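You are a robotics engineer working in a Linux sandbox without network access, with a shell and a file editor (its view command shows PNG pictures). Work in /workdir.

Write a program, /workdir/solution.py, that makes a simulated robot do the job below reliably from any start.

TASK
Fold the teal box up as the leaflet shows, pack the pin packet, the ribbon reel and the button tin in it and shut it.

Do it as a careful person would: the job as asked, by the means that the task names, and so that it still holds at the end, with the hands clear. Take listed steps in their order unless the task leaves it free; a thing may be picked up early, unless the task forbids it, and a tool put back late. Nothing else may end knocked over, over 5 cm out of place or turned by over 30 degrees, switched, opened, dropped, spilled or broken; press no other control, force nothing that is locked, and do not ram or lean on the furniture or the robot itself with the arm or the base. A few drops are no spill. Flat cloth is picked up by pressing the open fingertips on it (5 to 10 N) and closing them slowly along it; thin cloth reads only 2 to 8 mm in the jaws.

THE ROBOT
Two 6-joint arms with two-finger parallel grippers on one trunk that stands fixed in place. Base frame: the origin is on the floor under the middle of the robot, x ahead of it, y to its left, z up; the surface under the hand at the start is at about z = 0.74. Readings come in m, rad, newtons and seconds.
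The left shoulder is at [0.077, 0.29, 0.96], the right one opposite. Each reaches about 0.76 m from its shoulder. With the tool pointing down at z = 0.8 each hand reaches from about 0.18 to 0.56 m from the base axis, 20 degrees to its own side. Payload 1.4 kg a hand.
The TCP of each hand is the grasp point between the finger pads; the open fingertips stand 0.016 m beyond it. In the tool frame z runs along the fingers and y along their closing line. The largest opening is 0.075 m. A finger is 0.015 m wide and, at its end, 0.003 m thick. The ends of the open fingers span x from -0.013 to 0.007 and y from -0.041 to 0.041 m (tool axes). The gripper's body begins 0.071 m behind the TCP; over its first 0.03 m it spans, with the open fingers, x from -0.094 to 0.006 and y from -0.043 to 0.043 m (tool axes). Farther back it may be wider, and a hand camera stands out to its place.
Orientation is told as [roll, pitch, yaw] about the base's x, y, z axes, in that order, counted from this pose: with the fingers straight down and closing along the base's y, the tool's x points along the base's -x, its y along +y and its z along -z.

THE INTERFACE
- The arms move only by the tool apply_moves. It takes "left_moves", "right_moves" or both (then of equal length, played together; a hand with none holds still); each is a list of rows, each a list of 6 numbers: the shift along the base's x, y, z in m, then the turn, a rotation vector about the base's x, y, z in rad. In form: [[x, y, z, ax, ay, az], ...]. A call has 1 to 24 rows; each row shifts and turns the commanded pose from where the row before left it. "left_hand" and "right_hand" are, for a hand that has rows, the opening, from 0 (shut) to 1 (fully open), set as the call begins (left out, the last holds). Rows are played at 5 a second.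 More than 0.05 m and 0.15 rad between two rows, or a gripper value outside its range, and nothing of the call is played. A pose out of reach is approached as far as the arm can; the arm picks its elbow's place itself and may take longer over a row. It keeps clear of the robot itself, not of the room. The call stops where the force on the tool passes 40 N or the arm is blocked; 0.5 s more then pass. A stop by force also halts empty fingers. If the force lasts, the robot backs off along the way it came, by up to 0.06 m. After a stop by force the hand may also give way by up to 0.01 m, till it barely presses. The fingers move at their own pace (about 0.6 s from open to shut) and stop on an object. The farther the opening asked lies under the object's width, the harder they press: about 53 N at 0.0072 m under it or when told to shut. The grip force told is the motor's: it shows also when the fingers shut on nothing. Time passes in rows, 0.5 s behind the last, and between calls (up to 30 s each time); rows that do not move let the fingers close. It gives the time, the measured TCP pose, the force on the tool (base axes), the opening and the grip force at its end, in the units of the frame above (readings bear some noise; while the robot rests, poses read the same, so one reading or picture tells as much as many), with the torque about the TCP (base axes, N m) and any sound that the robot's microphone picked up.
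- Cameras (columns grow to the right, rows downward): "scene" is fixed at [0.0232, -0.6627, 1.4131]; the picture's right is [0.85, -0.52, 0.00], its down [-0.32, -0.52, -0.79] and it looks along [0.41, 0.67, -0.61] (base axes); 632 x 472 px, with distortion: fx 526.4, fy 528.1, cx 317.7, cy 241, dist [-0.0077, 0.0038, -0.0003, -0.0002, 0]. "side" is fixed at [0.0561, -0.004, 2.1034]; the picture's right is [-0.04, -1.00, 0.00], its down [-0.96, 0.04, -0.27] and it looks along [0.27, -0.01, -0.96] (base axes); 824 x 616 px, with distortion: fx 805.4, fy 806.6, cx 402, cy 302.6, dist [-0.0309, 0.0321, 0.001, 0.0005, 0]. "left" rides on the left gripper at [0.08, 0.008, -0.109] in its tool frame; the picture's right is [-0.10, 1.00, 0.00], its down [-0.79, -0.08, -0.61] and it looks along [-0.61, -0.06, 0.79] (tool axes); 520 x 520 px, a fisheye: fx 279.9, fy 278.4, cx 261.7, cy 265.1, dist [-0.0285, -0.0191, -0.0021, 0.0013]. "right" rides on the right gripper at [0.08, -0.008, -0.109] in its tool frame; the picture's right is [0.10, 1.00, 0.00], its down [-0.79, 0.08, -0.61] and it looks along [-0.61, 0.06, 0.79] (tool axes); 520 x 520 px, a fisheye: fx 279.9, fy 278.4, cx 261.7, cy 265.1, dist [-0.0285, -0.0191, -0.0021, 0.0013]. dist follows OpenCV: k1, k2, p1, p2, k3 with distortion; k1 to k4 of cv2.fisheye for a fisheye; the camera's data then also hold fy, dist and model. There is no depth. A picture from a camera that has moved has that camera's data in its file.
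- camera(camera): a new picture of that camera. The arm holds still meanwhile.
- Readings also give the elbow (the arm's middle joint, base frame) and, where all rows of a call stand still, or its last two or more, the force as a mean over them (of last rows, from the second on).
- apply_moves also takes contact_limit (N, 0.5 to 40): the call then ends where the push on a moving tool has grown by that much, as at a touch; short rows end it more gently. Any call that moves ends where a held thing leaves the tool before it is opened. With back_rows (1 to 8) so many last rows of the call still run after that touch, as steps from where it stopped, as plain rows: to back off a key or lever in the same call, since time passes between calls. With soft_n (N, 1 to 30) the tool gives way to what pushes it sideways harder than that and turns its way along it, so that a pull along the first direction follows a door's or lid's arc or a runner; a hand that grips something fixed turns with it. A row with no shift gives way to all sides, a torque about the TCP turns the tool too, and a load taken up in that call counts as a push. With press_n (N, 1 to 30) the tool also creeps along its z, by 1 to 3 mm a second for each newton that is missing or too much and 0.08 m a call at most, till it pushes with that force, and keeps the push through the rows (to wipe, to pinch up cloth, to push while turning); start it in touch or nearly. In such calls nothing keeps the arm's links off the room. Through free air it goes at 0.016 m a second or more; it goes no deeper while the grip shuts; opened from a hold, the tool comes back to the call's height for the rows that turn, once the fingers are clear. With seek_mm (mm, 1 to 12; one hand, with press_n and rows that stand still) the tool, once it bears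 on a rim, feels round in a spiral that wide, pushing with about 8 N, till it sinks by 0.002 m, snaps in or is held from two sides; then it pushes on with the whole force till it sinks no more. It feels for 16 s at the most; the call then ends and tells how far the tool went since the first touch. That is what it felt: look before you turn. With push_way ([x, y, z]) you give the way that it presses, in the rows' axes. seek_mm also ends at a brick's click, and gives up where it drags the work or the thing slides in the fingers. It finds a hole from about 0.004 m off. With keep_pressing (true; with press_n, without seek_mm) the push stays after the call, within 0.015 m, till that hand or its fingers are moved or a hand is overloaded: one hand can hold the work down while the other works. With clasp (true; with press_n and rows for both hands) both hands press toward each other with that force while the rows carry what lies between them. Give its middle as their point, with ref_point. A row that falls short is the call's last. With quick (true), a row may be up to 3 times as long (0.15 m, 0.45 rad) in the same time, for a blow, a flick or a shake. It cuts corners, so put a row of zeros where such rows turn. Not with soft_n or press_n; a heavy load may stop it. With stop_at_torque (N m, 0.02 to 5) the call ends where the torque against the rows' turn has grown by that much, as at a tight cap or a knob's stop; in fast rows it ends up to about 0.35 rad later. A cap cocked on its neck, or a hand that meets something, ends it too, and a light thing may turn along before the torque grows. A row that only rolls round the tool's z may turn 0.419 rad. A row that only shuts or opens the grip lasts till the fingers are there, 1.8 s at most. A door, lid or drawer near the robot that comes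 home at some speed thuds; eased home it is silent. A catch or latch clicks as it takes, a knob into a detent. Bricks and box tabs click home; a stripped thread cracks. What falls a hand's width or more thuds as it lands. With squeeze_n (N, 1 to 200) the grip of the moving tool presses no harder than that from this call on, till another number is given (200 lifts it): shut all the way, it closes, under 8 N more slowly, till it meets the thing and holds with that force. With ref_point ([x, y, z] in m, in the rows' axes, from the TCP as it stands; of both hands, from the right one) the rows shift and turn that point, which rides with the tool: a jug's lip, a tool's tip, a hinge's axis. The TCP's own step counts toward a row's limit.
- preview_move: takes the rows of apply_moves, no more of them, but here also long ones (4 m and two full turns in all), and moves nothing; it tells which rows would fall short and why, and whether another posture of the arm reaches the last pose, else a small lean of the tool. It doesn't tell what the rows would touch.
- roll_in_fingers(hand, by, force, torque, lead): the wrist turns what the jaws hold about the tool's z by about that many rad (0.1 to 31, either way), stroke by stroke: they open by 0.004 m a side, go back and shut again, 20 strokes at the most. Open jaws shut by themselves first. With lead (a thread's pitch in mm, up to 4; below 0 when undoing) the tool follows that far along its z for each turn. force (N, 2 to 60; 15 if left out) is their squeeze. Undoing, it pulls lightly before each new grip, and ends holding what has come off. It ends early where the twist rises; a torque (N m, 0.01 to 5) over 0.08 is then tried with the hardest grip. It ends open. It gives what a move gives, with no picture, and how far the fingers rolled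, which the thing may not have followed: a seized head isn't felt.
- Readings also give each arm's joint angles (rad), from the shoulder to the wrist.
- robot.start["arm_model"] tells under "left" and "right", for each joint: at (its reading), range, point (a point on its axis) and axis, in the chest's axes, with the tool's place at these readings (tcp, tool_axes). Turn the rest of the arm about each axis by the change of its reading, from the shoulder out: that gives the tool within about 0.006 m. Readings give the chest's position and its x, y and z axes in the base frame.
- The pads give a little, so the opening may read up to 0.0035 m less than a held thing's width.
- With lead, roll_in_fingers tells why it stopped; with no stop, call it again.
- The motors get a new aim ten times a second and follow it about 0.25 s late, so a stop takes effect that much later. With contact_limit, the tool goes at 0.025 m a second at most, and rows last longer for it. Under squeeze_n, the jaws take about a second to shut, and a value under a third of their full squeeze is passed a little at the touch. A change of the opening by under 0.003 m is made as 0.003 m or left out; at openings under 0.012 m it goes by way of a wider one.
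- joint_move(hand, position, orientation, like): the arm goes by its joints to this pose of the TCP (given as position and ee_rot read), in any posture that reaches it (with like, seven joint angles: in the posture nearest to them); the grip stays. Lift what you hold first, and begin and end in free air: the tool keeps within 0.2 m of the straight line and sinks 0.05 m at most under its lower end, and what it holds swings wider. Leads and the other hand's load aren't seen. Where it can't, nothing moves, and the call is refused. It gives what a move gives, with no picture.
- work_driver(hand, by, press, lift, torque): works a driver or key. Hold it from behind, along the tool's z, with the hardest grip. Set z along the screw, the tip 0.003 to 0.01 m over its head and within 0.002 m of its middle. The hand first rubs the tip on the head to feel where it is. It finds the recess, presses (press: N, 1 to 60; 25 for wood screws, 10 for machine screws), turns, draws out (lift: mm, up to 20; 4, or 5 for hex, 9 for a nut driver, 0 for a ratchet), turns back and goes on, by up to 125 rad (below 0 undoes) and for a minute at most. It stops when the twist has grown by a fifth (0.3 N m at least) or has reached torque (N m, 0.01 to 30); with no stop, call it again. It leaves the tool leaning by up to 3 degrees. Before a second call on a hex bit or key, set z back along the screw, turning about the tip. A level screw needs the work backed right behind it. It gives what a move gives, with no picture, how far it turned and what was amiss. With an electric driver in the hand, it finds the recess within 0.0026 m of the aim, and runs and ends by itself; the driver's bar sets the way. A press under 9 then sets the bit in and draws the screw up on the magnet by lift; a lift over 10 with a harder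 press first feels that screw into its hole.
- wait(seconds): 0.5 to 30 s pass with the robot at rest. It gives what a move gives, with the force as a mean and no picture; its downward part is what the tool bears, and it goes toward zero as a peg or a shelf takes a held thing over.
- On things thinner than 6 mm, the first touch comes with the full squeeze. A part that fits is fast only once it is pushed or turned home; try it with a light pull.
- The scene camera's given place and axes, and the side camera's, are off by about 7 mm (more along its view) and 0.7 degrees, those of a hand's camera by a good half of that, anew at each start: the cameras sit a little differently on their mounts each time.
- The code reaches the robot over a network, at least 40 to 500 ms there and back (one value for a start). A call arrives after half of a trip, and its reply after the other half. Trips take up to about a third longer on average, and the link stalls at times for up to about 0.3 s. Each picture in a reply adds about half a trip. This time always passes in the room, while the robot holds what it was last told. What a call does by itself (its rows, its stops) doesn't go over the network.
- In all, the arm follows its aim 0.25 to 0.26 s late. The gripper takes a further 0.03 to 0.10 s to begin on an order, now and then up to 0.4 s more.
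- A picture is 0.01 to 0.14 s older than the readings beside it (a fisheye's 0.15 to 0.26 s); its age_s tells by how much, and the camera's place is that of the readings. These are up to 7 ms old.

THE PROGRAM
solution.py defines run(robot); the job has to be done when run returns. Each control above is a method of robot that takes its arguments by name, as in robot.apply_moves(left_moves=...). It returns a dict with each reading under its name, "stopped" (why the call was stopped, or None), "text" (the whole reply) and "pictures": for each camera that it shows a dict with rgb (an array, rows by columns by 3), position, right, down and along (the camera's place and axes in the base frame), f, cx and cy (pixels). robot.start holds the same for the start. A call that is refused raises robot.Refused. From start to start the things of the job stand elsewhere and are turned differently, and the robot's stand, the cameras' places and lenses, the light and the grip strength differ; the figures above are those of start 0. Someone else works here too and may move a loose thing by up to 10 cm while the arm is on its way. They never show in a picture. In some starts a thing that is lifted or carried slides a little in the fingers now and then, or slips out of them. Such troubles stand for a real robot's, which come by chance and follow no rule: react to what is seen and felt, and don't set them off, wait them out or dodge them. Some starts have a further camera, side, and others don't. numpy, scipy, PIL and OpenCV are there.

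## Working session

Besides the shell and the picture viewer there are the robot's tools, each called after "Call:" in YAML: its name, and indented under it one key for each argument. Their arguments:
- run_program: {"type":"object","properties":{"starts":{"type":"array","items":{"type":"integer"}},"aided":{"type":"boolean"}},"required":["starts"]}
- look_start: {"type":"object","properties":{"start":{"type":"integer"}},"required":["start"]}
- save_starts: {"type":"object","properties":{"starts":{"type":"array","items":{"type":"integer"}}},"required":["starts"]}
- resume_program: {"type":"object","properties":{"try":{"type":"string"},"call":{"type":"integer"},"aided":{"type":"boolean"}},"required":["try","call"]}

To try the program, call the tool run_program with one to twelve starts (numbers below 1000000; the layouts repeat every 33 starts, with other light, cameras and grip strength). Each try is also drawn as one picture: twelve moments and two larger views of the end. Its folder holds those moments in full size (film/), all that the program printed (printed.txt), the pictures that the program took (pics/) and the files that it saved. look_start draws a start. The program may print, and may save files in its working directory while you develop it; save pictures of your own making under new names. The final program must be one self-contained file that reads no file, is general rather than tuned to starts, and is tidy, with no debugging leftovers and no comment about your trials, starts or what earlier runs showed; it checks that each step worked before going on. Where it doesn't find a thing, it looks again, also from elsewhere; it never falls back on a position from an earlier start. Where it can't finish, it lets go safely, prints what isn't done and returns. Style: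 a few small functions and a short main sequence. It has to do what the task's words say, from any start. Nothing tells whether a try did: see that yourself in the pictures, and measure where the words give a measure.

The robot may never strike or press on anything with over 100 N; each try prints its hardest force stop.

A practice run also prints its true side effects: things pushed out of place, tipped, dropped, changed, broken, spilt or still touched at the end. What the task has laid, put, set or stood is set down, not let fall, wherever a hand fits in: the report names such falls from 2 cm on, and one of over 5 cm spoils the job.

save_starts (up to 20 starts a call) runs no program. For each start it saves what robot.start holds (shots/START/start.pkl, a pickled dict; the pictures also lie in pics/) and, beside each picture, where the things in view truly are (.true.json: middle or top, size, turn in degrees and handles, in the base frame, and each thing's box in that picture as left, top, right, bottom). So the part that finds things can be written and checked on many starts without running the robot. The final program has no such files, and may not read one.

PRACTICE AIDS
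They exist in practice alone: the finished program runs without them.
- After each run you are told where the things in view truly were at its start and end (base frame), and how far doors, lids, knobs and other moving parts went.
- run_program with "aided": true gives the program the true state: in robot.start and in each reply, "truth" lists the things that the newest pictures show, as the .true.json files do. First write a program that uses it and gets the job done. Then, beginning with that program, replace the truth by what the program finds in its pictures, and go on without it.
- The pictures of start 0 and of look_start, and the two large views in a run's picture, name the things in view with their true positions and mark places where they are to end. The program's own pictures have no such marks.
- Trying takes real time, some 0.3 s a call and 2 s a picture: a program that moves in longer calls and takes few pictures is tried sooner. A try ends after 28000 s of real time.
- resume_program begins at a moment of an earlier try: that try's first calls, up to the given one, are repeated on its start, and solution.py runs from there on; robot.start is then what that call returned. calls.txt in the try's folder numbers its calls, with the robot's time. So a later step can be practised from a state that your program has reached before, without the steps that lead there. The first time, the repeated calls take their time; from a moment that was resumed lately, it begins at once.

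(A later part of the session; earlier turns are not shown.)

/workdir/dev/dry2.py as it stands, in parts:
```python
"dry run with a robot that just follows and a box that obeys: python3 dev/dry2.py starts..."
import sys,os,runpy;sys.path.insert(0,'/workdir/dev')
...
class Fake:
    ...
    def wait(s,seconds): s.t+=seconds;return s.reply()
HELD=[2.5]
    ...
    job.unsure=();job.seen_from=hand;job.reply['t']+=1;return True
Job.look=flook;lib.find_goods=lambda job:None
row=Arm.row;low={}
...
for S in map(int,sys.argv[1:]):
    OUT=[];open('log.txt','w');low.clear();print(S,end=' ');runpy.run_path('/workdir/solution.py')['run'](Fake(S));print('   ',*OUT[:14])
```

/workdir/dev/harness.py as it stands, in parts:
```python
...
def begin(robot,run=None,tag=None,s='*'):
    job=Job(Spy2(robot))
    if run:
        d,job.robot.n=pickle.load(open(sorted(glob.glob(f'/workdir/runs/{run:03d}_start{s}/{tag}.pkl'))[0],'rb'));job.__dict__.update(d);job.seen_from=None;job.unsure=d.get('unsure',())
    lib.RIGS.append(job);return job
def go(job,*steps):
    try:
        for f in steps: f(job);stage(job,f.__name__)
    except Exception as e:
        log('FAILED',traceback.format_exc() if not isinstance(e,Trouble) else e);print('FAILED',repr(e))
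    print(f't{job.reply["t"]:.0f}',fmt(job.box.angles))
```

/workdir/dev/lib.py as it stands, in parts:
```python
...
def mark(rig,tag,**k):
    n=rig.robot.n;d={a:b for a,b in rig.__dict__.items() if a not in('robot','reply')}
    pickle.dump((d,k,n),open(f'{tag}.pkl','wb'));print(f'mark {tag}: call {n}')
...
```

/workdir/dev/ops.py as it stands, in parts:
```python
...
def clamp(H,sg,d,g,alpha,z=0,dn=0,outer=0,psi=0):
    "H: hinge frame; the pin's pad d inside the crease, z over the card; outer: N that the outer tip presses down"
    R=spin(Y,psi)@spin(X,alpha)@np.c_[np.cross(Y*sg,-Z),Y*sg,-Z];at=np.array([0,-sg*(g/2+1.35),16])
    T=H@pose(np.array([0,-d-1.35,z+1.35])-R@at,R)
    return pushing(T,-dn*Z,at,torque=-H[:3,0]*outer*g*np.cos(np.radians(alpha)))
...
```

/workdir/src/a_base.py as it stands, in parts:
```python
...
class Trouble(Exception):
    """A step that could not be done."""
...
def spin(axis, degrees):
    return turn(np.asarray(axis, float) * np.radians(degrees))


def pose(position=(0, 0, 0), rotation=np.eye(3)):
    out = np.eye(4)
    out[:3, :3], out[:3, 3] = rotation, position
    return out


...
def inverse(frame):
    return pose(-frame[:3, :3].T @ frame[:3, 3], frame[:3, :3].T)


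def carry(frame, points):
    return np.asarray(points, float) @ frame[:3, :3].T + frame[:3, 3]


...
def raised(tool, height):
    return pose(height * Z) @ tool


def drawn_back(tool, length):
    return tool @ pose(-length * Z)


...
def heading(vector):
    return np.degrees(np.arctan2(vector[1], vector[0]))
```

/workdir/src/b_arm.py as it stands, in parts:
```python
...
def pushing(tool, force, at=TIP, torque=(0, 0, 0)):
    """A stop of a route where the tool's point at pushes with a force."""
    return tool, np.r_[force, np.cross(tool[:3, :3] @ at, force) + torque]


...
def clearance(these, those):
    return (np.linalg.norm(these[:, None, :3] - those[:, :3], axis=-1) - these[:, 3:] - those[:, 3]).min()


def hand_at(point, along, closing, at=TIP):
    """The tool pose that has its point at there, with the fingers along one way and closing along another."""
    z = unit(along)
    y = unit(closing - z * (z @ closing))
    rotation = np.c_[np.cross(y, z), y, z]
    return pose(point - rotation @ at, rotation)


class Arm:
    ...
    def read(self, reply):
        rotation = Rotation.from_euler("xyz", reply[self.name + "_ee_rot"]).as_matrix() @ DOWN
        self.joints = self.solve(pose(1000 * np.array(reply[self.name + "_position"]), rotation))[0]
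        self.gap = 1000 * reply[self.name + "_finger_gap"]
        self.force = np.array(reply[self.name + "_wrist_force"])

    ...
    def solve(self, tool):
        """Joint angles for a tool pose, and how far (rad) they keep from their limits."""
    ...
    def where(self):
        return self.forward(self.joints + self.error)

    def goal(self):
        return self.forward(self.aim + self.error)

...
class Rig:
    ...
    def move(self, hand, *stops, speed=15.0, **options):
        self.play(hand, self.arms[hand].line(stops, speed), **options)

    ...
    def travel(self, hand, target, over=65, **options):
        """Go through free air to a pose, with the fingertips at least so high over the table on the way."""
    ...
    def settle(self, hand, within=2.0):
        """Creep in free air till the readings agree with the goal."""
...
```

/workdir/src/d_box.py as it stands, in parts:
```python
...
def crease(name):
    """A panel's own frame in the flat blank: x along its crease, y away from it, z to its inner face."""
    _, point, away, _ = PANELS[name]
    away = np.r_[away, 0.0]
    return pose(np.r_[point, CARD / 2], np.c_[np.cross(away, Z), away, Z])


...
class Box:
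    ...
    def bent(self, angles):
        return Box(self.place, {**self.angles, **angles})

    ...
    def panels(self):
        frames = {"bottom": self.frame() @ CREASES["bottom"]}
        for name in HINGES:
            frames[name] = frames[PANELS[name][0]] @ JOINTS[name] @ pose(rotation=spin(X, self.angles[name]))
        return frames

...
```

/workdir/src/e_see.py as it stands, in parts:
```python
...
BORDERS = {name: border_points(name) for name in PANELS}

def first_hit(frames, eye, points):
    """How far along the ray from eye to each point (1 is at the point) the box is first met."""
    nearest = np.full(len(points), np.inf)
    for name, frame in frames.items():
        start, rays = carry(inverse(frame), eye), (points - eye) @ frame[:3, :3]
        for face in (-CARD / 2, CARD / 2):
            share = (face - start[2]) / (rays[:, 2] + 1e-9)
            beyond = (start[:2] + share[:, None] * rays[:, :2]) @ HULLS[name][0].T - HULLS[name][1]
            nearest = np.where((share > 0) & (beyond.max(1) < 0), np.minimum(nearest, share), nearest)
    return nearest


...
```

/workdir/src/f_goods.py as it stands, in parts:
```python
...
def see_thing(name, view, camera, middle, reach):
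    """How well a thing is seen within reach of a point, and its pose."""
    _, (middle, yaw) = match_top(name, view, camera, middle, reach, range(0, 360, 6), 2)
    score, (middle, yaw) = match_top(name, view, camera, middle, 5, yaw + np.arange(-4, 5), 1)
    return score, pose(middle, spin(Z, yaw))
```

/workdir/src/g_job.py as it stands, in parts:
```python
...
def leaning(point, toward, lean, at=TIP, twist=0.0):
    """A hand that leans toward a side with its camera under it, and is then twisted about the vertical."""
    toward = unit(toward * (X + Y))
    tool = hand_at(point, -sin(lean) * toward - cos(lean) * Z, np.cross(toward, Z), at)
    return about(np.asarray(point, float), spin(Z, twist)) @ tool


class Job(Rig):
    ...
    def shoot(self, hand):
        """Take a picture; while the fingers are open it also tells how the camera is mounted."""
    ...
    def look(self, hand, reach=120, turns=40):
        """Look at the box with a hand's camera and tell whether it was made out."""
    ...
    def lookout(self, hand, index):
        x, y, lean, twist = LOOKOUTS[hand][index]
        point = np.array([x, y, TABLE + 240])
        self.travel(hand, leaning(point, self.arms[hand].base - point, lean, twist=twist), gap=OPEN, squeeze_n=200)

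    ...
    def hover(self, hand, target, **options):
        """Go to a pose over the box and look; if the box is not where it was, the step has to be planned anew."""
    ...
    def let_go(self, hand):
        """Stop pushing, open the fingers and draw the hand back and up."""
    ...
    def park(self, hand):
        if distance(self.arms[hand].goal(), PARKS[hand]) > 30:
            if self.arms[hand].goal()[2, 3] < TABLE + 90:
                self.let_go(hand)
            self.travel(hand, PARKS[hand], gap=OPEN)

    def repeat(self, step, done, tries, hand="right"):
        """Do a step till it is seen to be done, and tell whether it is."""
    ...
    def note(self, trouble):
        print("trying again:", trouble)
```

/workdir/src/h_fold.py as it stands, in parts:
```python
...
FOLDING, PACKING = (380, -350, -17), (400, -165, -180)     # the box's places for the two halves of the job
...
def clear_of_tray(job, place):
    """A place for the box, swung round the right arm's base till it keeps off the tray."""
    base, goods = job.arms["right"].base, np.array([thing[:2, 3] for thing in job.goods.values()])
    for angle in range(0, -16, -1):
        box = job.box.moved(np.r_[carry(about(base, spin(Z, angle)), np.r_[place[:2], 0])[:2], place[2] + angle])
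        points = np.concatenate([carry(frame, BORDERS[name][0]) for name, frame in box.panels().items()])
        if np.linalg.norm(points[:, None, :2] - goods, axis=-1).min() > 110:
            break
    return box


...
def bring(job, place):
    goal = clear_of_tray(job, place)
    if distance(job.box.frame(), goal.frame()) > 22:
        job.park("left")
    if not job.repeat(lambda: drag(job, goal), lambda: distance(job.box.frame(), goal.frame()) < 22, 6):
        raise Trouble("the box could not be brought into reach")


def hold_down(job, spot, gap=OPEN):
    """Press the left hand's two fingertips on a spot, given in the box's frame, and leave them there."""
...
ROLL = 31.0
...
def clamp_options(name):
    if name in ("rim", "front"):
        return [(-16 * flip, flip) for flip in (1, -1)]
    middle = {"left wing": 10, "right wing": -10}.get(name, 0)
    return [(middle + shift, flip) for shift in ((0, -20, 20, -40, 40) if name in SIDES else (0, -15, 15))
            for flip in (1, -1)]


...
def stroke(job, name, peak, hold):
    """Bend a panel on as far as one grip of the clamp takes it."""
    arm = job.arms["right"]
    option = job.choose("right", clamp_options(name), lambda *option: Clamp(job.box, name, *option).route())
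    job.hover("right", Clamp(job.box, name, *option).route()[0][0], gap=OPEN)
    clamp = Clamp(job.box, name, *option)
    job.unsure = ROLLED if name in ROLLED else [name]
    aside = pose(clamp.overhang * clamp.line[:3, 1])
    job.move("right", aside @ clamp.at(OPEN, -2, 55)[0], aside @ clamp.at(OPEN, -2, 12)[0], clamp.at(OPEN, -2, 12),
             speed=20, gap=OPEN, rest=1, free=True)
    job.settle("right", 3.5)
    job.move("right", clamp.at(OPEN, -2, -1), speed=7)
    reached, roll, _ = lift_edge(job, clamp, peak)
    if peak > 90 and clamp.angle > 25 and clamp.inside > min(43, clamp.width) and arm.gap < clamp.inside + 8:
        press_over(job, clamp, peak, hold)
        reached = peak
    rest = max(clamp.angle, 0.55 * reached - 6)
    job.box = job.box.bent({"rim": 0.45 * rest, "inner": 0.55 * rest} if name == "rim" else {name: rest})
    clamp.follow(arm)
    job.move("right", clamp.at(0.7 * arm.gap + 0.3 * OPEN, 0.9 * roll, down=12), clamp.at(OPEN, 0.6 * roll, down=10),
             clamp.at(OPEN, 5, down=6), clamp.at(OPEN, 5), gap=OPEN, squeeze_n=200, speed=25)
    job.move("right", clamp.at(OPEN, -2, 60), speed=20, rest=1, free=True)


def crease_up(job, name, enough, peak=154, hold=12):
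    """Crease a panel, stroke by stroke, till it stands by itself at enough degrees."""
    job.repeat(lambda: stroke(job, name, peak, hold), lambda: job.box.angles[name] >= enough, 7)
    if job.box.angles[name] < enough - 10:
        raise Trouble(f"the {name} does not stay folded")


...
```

```bash
cd /workdir; cat > src/i_lid.py <<'E'


# ---------------------------------------------------------------- back wall and lid

WINGS, RAISED = ("left wing", "right wing"), ("back", "lid", "flap")


def wing_grip(box, back, push=0.0):
    """The hand that pinches the left wing, with the back wall at an angle."""
    frames, axes = box.bent({"back": back, "lid": 0, "left wing": 90}).panels(), box.frame()[:3, :3]
    _, along, normal = frames["lid"][:3, :3].T
    tool = hand_at(carry(frames["left wing"], 14 * Y) + 8.5 * along, axes @ spin(X, 0.4 * back - 8) @ -Z, -axes[:, 0])
    return pushing(tool, push * (normal - along))


def lift_by_wing(job):
    """Lift the lid off the table by a wing, till the back wall keeps it high enough for a finger to get under it."""
    start = job.box.angles["back"]
    job.hover("right", raised(wing_grip(job.box, start)[0], 65), gap=OPEN)
    job.unsure = ["back", "lid", "left wing"]
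    job.move("right", wing_grip(job.box, start), gap=45, speed=12)
    if not 1 < job.grip("right", 0, 12, rest=4) < 6:
        raise Trouble("the wing is not between the fingers")
    job.move("right", *[wing_grip(job.box, back, 3) for back in np.linspace(start, 57, 7)[1:]])
    job.wait(5)
    job.move("right", *[wing_grip(job.box, back) for back in (55, 45, 36, 28)], speed=20)
    job.box = job.box.bent({"back": 23})
    job.grip("right", 35)
    job.move("right", drawn_back(job.arms["right"].goal(), 60))
    job.move("right", raised(job.arms["right"].goal(), 20), gap=OPEN, rest=1, free=True)


def corner(box, back, lid, roll, gap=OPEN, reach=100.0, off=0.0, tilt=21.0, push=0.0, along=0.0):
    """The hand astride the lid's end: the rear fingertip is on the lid, and roll swings the other round the flap.

    It pushes (N) against the lid's face, and along the lid toward its crease.
    """
    frame = box.bent({"back": back, "lid": lid}).panels()["lid"]
    rotation, rear = spin(X, roll) @ spin(Y, -tilt), TIP - gap / 2 * Y
    tool = frame @ hand_at(np.array([0, reach, -CARD / 2 - off]), rotation @ Z, rotation @ Y, rear)
    return pushing(tool, push * frame[:3, 2] - along * frame[:3, 1], rear)


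def raising_way(box):
    """From beyond the lid's end, round it and on till the back wall stands upright."""
    back, lid = box.angles["back"], box.angles["lid"]
    roll = np.clip(128 - back - lid, 32, 104)
    entry = corner(box, back, lid, roll, reach=112, off=18, tilt=24)[0]
    marks = [mark for mark in [(45, 4, 85, OPEN, 108), (65, 5, 68, OPEN, 104), (90, 6, 42, OPEN, 102)] if mark[2] < roll - 6]
    return ([drawn_back(entry, 55), entry] + [corner(box, *mark, push=1.5) for mark in marks]
            + [corner(box, 91, max(14, lid), 30, push=2, along=1.5)])


def raise_lid(job):
    """Get astride the lid's end and bring the back wall up against the ears."""
    job.hover("right", raised(raising_way(job.box)[0], 45), gap=OPEN, over=130)
    way, job.unsure = raising_way(job.box), RAISED
    job.move("right", way[0], rest=1, free=True)
    job.move("right", *way[1:], speed=12, rest=1)


def set_back_wall(job):
    raise_lid(job)
    job.wait(6)
    job.box = job.box.bent({"back": 48, "lid": 2})
    job.move("right", *raising_way(job.box)[-2::-1], speed=20, rest=1)


def fold_lid(job):
    bring(job, PACKING)
    hold_down(job, (0, -10, 3))
    for name in WINGS:
        crease_up(job, name, 87, peak=164, hold=8)
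    crease_up(job, "flap", 55, peak=120)
    for step, enough in ((lift_by_wing, 17), (set_back_wall, 36)):
        if not job.repeat(lambda: step(job), lambda: job.box.angles["back"] > enough, 3):
            raise Trouble("the back wall does not come up")


def tuck_in(job):
    """Pinch the flap in against the lid, bring both down, and let the flap slide home behind the front wall."""
    raise_lid(job)
    lid = max(14, job.box.angles["lid"])
    job.box = job.box.bent({"back": 91, "lid": lid})
    job.look("right")
    job.unsure = RAISED
    for roll, gap, push, along in ((30, 56, 2, 2), (32, 48, 2, 6), (36, 41, 3, 9), (36, 36, 4.5, 9)):
        job.move("right", corner(job.box, 91, lid, roll, max(gap, 39), push=push, along=along), gap=gap, speed=10)
    job.move("right", corner(job.box, 91, lid, 36, 39, push=4.5, along=4))
    job.box = job.box.bent({"flap": 128})
    job.look("right")
    job.unsure = RAISED
    job.park("left")
    shares = [(angle, (82 - angle) / 68) for angle in (28, 42, 54, 65, 74, 82) if angle > lid]
    job.move("right", *[corner(job.box, 90, angle, 36, 39, tilt=21 * share, push=4.5, along=4 * share)
                        for angle, share in shares], speed=14, rest=1)
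    for angle, roll, gap, push in ((82, 30, 47, 5), (84, 14, 57, 6), (87, 0, 60, 7)):
        job.move("right", corner(job.box, 90, angle, roll, gap, tilt=0, push=push), gap=gap)
    home = [corner(job.box, 90, 90, -6, 60, tilt=0, push=push) for push in (8, 18, 0)]
    job.move("right", *home[:2], speed=8, rest=3)
    job.box = job.box.bent({"back": 88, "lid": 92, "flap": 87})
    job.move("right", home[2], raised(home[2][0], 130), gap=OPEN, speed=20, rest=1)


def shut(job):
    def step():
        job.park("right")
        hold_down(job, (3, -22, CARD + TALL))
        tuck_in(job)

    if not job.repeat(step, lambda: job.box.angles["back"] + job.box.angles["lid"] > 172, 1):
        raise Trouble("the lid does not stay shut")
    job.park("right")


# ---------------------------------------------------------------- packing

SLOTS = {PACKET: (36, 8), REEL: (-32, 38), TIN: (-30, -29)}
PAD = np.array([-2, 0, 8.0])      # the point of the tool that goes to the middle of a thing


def in_box(job, point):
    x, y, _ = carry(inverse(job.box.frame()), point)
    return abs(x) < 80 and abs(y) < 72


def is_packed(job, name):
    """Whether a thing lies in the box, clear of where the wings and the flap come down."""
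    x, y, _ = (local := inverse(job.box.frame()) @ job.goods[name])[:3, 3]
    half = np.abs(local[:2, :2]) @ SIZES[name] / 2 if name == PACKET else np.array(SIZES[name]) / 2
    return abs(x) + half[0] < 71 and -64 < y - half[1] and y + half[1] < 76


def spot_thing(job, hand, name, reach):
    """Find a thing anew in the last picture, near where it was."""
    arm, middle = job.arms[hand], job.goods[name][:3, 3].copy()
    for _ in range(2):
        inside = in_box(job, middle)
        middle[2] = TABLE + TALL / 2 + (CARD if inside else TRAY)
        score, place = see_thing(name, job.picture, arm.where() @ arm.mount, middle, reach)
        middle, reach = place[:3, 3].copy(), 16
        if inside == in_box(job, middle):
            break
    if score > 0.5:
        job.goods[name] = place
    return score > 0.5


def search_thing(job, name):
    """Look for a thing from high up, with one hand after the other."""
    for hand, index in [(hand, index) for hand in HANDS for index in (1, 0, 3, 2)]:
        job.park(HANDS[hand == "left"])
        job.lookout(hand, index)
        job.look(hand)
        if spot_thing(job, hand, name, 330):
            return
    raise Trouble(f"the {name} is not to be seen")


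def carrying_grips(job, name, lean, take, put):
    """The hand's poses round a thing and in its slot; it leans toward the headings take and put."""
    slot = carry(job.box.frame(), np.r_[SLOTS[name], CARD + TALL / 2])
    if name == PACKET:
        take += (heading(job.goods[name][:3, 0]) - take + 90) % 180 - 90
    return [leaning(point + 2 * Z, spin(Z, toward) @ X, lean, PAD)
            for point, toward in ((job.goods[name][:3, 3], take), (slot, put + job.box.place[2]))]


def plan_carry(job, name):
    """The hand, and the way it leans, that has the most room both at a thing and at its slot."""
    others = [np.r_[place[:3, 3], 12] for other, place in job.goods.items() if other != name]
    obstacles = np.r_[others, np.pad(outline_points(job.box), ((0, 0), (0, 1)))]

    def merit(hand, lean, take, put):
        arm, grips = job.arms[hand], carrying_grips(job, name, lean, take, put)
        room = arm.room(grips + [raised(grip, 70) for grip in grips], np.array([[0, 0, 0, 0]]))
        if room > 0:
            clear = min(min(clearance(balls, obstacles), (balls[:, 2] - balls[:, 3]).min() - TABLE + 6)
                        for balls in (arm.balls(arm.solve(grip)[0]) for grip in grips))
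            room = min(room, (clear + 4) / 60)
        return min(room, 0.16) - 0.001 * lean - 0.0006 * abs(abs(put) - 90)

    plans = []
    for hand, arm in job.arms.items():
        home = heading(arm.base - job.goods[name][:3, 3])
        takes = [home + 180 * k for k in (0, 1)] if name == PACKET else home + np.array([0, -25, 25, -50, 50, -80, 80])
        if name != PACKET and in_box(job, job.goods[name][:3, 3]):
            takes = job.box.place[2] + np.array([-90, 90])
        puts = (-90, 90) if name == PACKET else (-90, -70, -110, 90)
        plans += [(hand, lean, take, put) for lean in range(0, 50, 7) for take in takes for put in puts]
    plan = max(plans, key=lambda plan: merit(*plan))
    if merit(*plan) < -0.09:
        raise Trouble(f"the {name} is out of reach")
    return plan


def pick_up(job, name):
    """Take a thing where it is seen from just above, and tell the plan that it is carried by."""
    hand, *way = plan_carry(job, name)
    arm, width, before = job.arms[hand], SIZES[name][1], job.goods[name]
    job.park(HANDS[hand == "left"])
    arm.error = job.bias.reshape(2, 6)[HANDS.index(hand)].copy()
    job.travel(hand, raised(carrying_grips(job, name, *way)[0], 85), over=100, gap=OPEN)
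    job.shoot(hand)
    if not spot_thing(job, hand, name, 130):
        search_thing(job, name)
    if np.linalg.norm((job.goods[name] - before)[:2, 3]) > 25:
        raise Trouble(f"the {name} has moved")
    grip = carrying_grips(job, name, *way)[0]
    job.move(hand, raised(grip, 50), raised(grip, 26), gap=width + (14 if in_box(job, grip[:3, 3]) else 22), rest=1, free=True)
    job.settle(hand)
    job.move(hand, grip, speed=8, rest=1)
    if (arm.where() - grip)[2, 3] > 10 or not width - 5 < job.grip(hand, 0, 20, rest=4) < width + 4:
        job.move(hand, raised(grip, 60), gap=width + 14, squeeze_n=200)
        raise Trouble(f"the {name} is not between the fingers")
    return hand, way


def put_in(job, name):
    """Carry a thing low over the wall, set it down in its slot and see where it lies."""
    hand, way = pick_up(job, name)
    arm, width = job.arms[hand], SIZES[name][1]
    try:
        job.move(hand, raised(arm.goal(), 54), speed=12)
        job.travel(hand, raised(carrying_grips(job, name, *way)[1], 57))
        job.look(hand)
        slot = carrying_grips(job, name, *way)[1]
        job.move(hand, raised(slot, 55), rest=1, free=True)
        job.move(hand, raised(slot, 8), slot, pushing(raised(slot, -2), -3 * Z), speed=8, rest=1)
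    finally:
        job.goods[name] = pose(carry(arm.where(), PAD), spin(Z, heading(arm.where()[:3, 1]) + 90))
        job.grip(hand, width + 7)
        job.move(hand, raised(arm.where(), 6), raised(arm.where(), 75), speed=15)
        job.move(hand, raised(arm.goal(), 50), gap=OPEN, rest=1, free=True)
        job.look(hand)
        if not spot_thing(job, hand, name, 150):
            search_thing(job, name)


def pack(job):
    job.let_go("left")
    for name in list(SLOTS) * 2:
        for _ in range(5):
            if not is_packed(job, name):
                try:
                    put_in(job, name)
                except Trouble as trouble:
                    job.note(trouble)
        if not is_packed(job, name):
            raise Trouble(f"the {name} could not be packed")
E
python3 - <<'E'
p='src/h_fold.py';s=open(p).read()
s=s.replace('''        points = np.concatenate([carry(frame, BORDERS[name][0]) for name, frame in box.panels().items()])
        if np.linalg.norm(points[:, None, :2] - goods, axis=-1).min() > 110:''','''        if np.linalg.norm(outline_points(box)[:, None, :2] - goods, axis=-1).min() > 110:''')
s=s.replace('rest = max(clamp.angle, 0.55 * reached - 6)','rest = max(clamp.angle, 0.66 * reached - 12)')
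s=s.replace('if peak > 90 and clamp.angle > 25 and clamp.inside > min(43, clamp.width) and','if peak > 90 + ROLL and clamp.angle > 25 and clamp.inside > 41 and')
open(p,'w').write(s)
p='src/e_see.py';s=open(p).read()
s=s.replace('''def first_hit(''','''def outline_points(box):
    return np.concatenate([carry(frame, BORDERS[name][0]) for name, frame in box.panels().items()])


def first_hit(''')
open(p,'w').write(s)
p='dev/dry2.py';s=open(p).read()
s=s.replace("Job.look=flook;","Job.look=flook;Job.shoot=lambda j,h:None;lib.spot_thing=lambda *a:True\n_pu=lib.plan_carry\ndef pc(job,name):\n    p=_pu(job,name);HELD[0]=SIZES[name][1];OUT.append(f'{p[0][0]}{p[1]}/{p[3]}');return p\nlib.plan_carry=pc\n_sh=lib.hold_down\ndef hd(*a): HELD[0]=2.5;_sh(*a)\nlib.hold_down=hd\n")
s=s.replace("OUT=[];","OUT=[];HELD[0]=2.5;").replace("*OUT[:14]","*OUT[1:16]")
open(p,'w').write(s)
E
cat > solution.py <<'E'
import sys;sys.path.insert(0,'/workdir/dev')
from harness import *
def run(robot):
    go(begin(robot),survey,fold_sides,fold_ears,fold_front,fold_lid,pack,shut)
E
cd dev; time python3 dry2.py 26 25
```

```text
26 t871 F90 Rim86 In94 B88 Lid92 Fl87 LS90 LF90 LB90 LW96 RS90 RF90 RB90 RW96
    sides:0.26/151/17 _ears:0.19/41/87 front:0.26/212/43 d_lid:0.15/-9/17 l28/-90 r14/-90 r14/90 pack:0.15/26/17 shut:0.15/50/37
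25 FAILED Trouble('the pin packet could not be packed')
t724 F90 Rim86 In94 B48 Lid2 Fl68 LS90 LF90 LB90 LW96 RS90 RF90 RB90 RW96
    sides:0.06/151/17 _ears:0.25/41/71 front:0.26/212/43 d_lid:0.15/-9/17 <the pin packet is out of reach> <the pin packet is out of reach> <the pin packet is out of reach> <the pin packet is out of reach> <the pin packet is out of reach>
real	0m13.849s
user	0m13.113s
sys	0m0.604s
```

```bash
cd /workdir; ls; wc -l src/*.py dev/*.py; cat solution.py; ls runs | tail -5
```

```text
dev
old
pics
runs
shots
solution.py
src
start0
view
    92 src/a_base.py
   235 src/b_arm.py
    78 src/c_cam.py
    89 src/d_box.py
   195 src/e_see.py
    60 src/f_goods.py
   159 src/g_job.py
   378 src/h_fold.py
   250 src/i_lid.py
    23 dev/avg.py
    47 dev/avg2.py
    15 dev/cam.py
    28 dev/clash.py
    29 dev/dry.py
    43 dev/dry2.py
    62 dev/fing.py
    70 dev/flatfit.py
    19 dev/fr.py
    31 dev/geo.py
    48 dev/harness.py
    40 dev/kin.py
    17 dev/kp.py
    80 dev/lib.py
   287 dev/ops.py
    14 dev/ov.py
    15 dev/plan.py
    16 dev/prev.py
    15 dev/prev2.py
    22 dev/reach.py
    14 dev/sheet.py
    13 dev/sidefirst.py
    11 dev/summ.py
    10 dev/t1.py
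    11 dev/t2.py
     9 dev/t3.py
    11 dev/t4.py
    16 dev/t5.py
    10 dev/t6.py
    20 dev/trays.py
  2582 total
import sys;sys.path.insert(0,'/workdir/dev')
from harness import *
def run(robot):
    go(begin(robot),survey,fold_sides,fold_ears,fold_front,fold_lid,pack,shut)
071_start0
071_start17
071_start26
072_start26
072_start9
```

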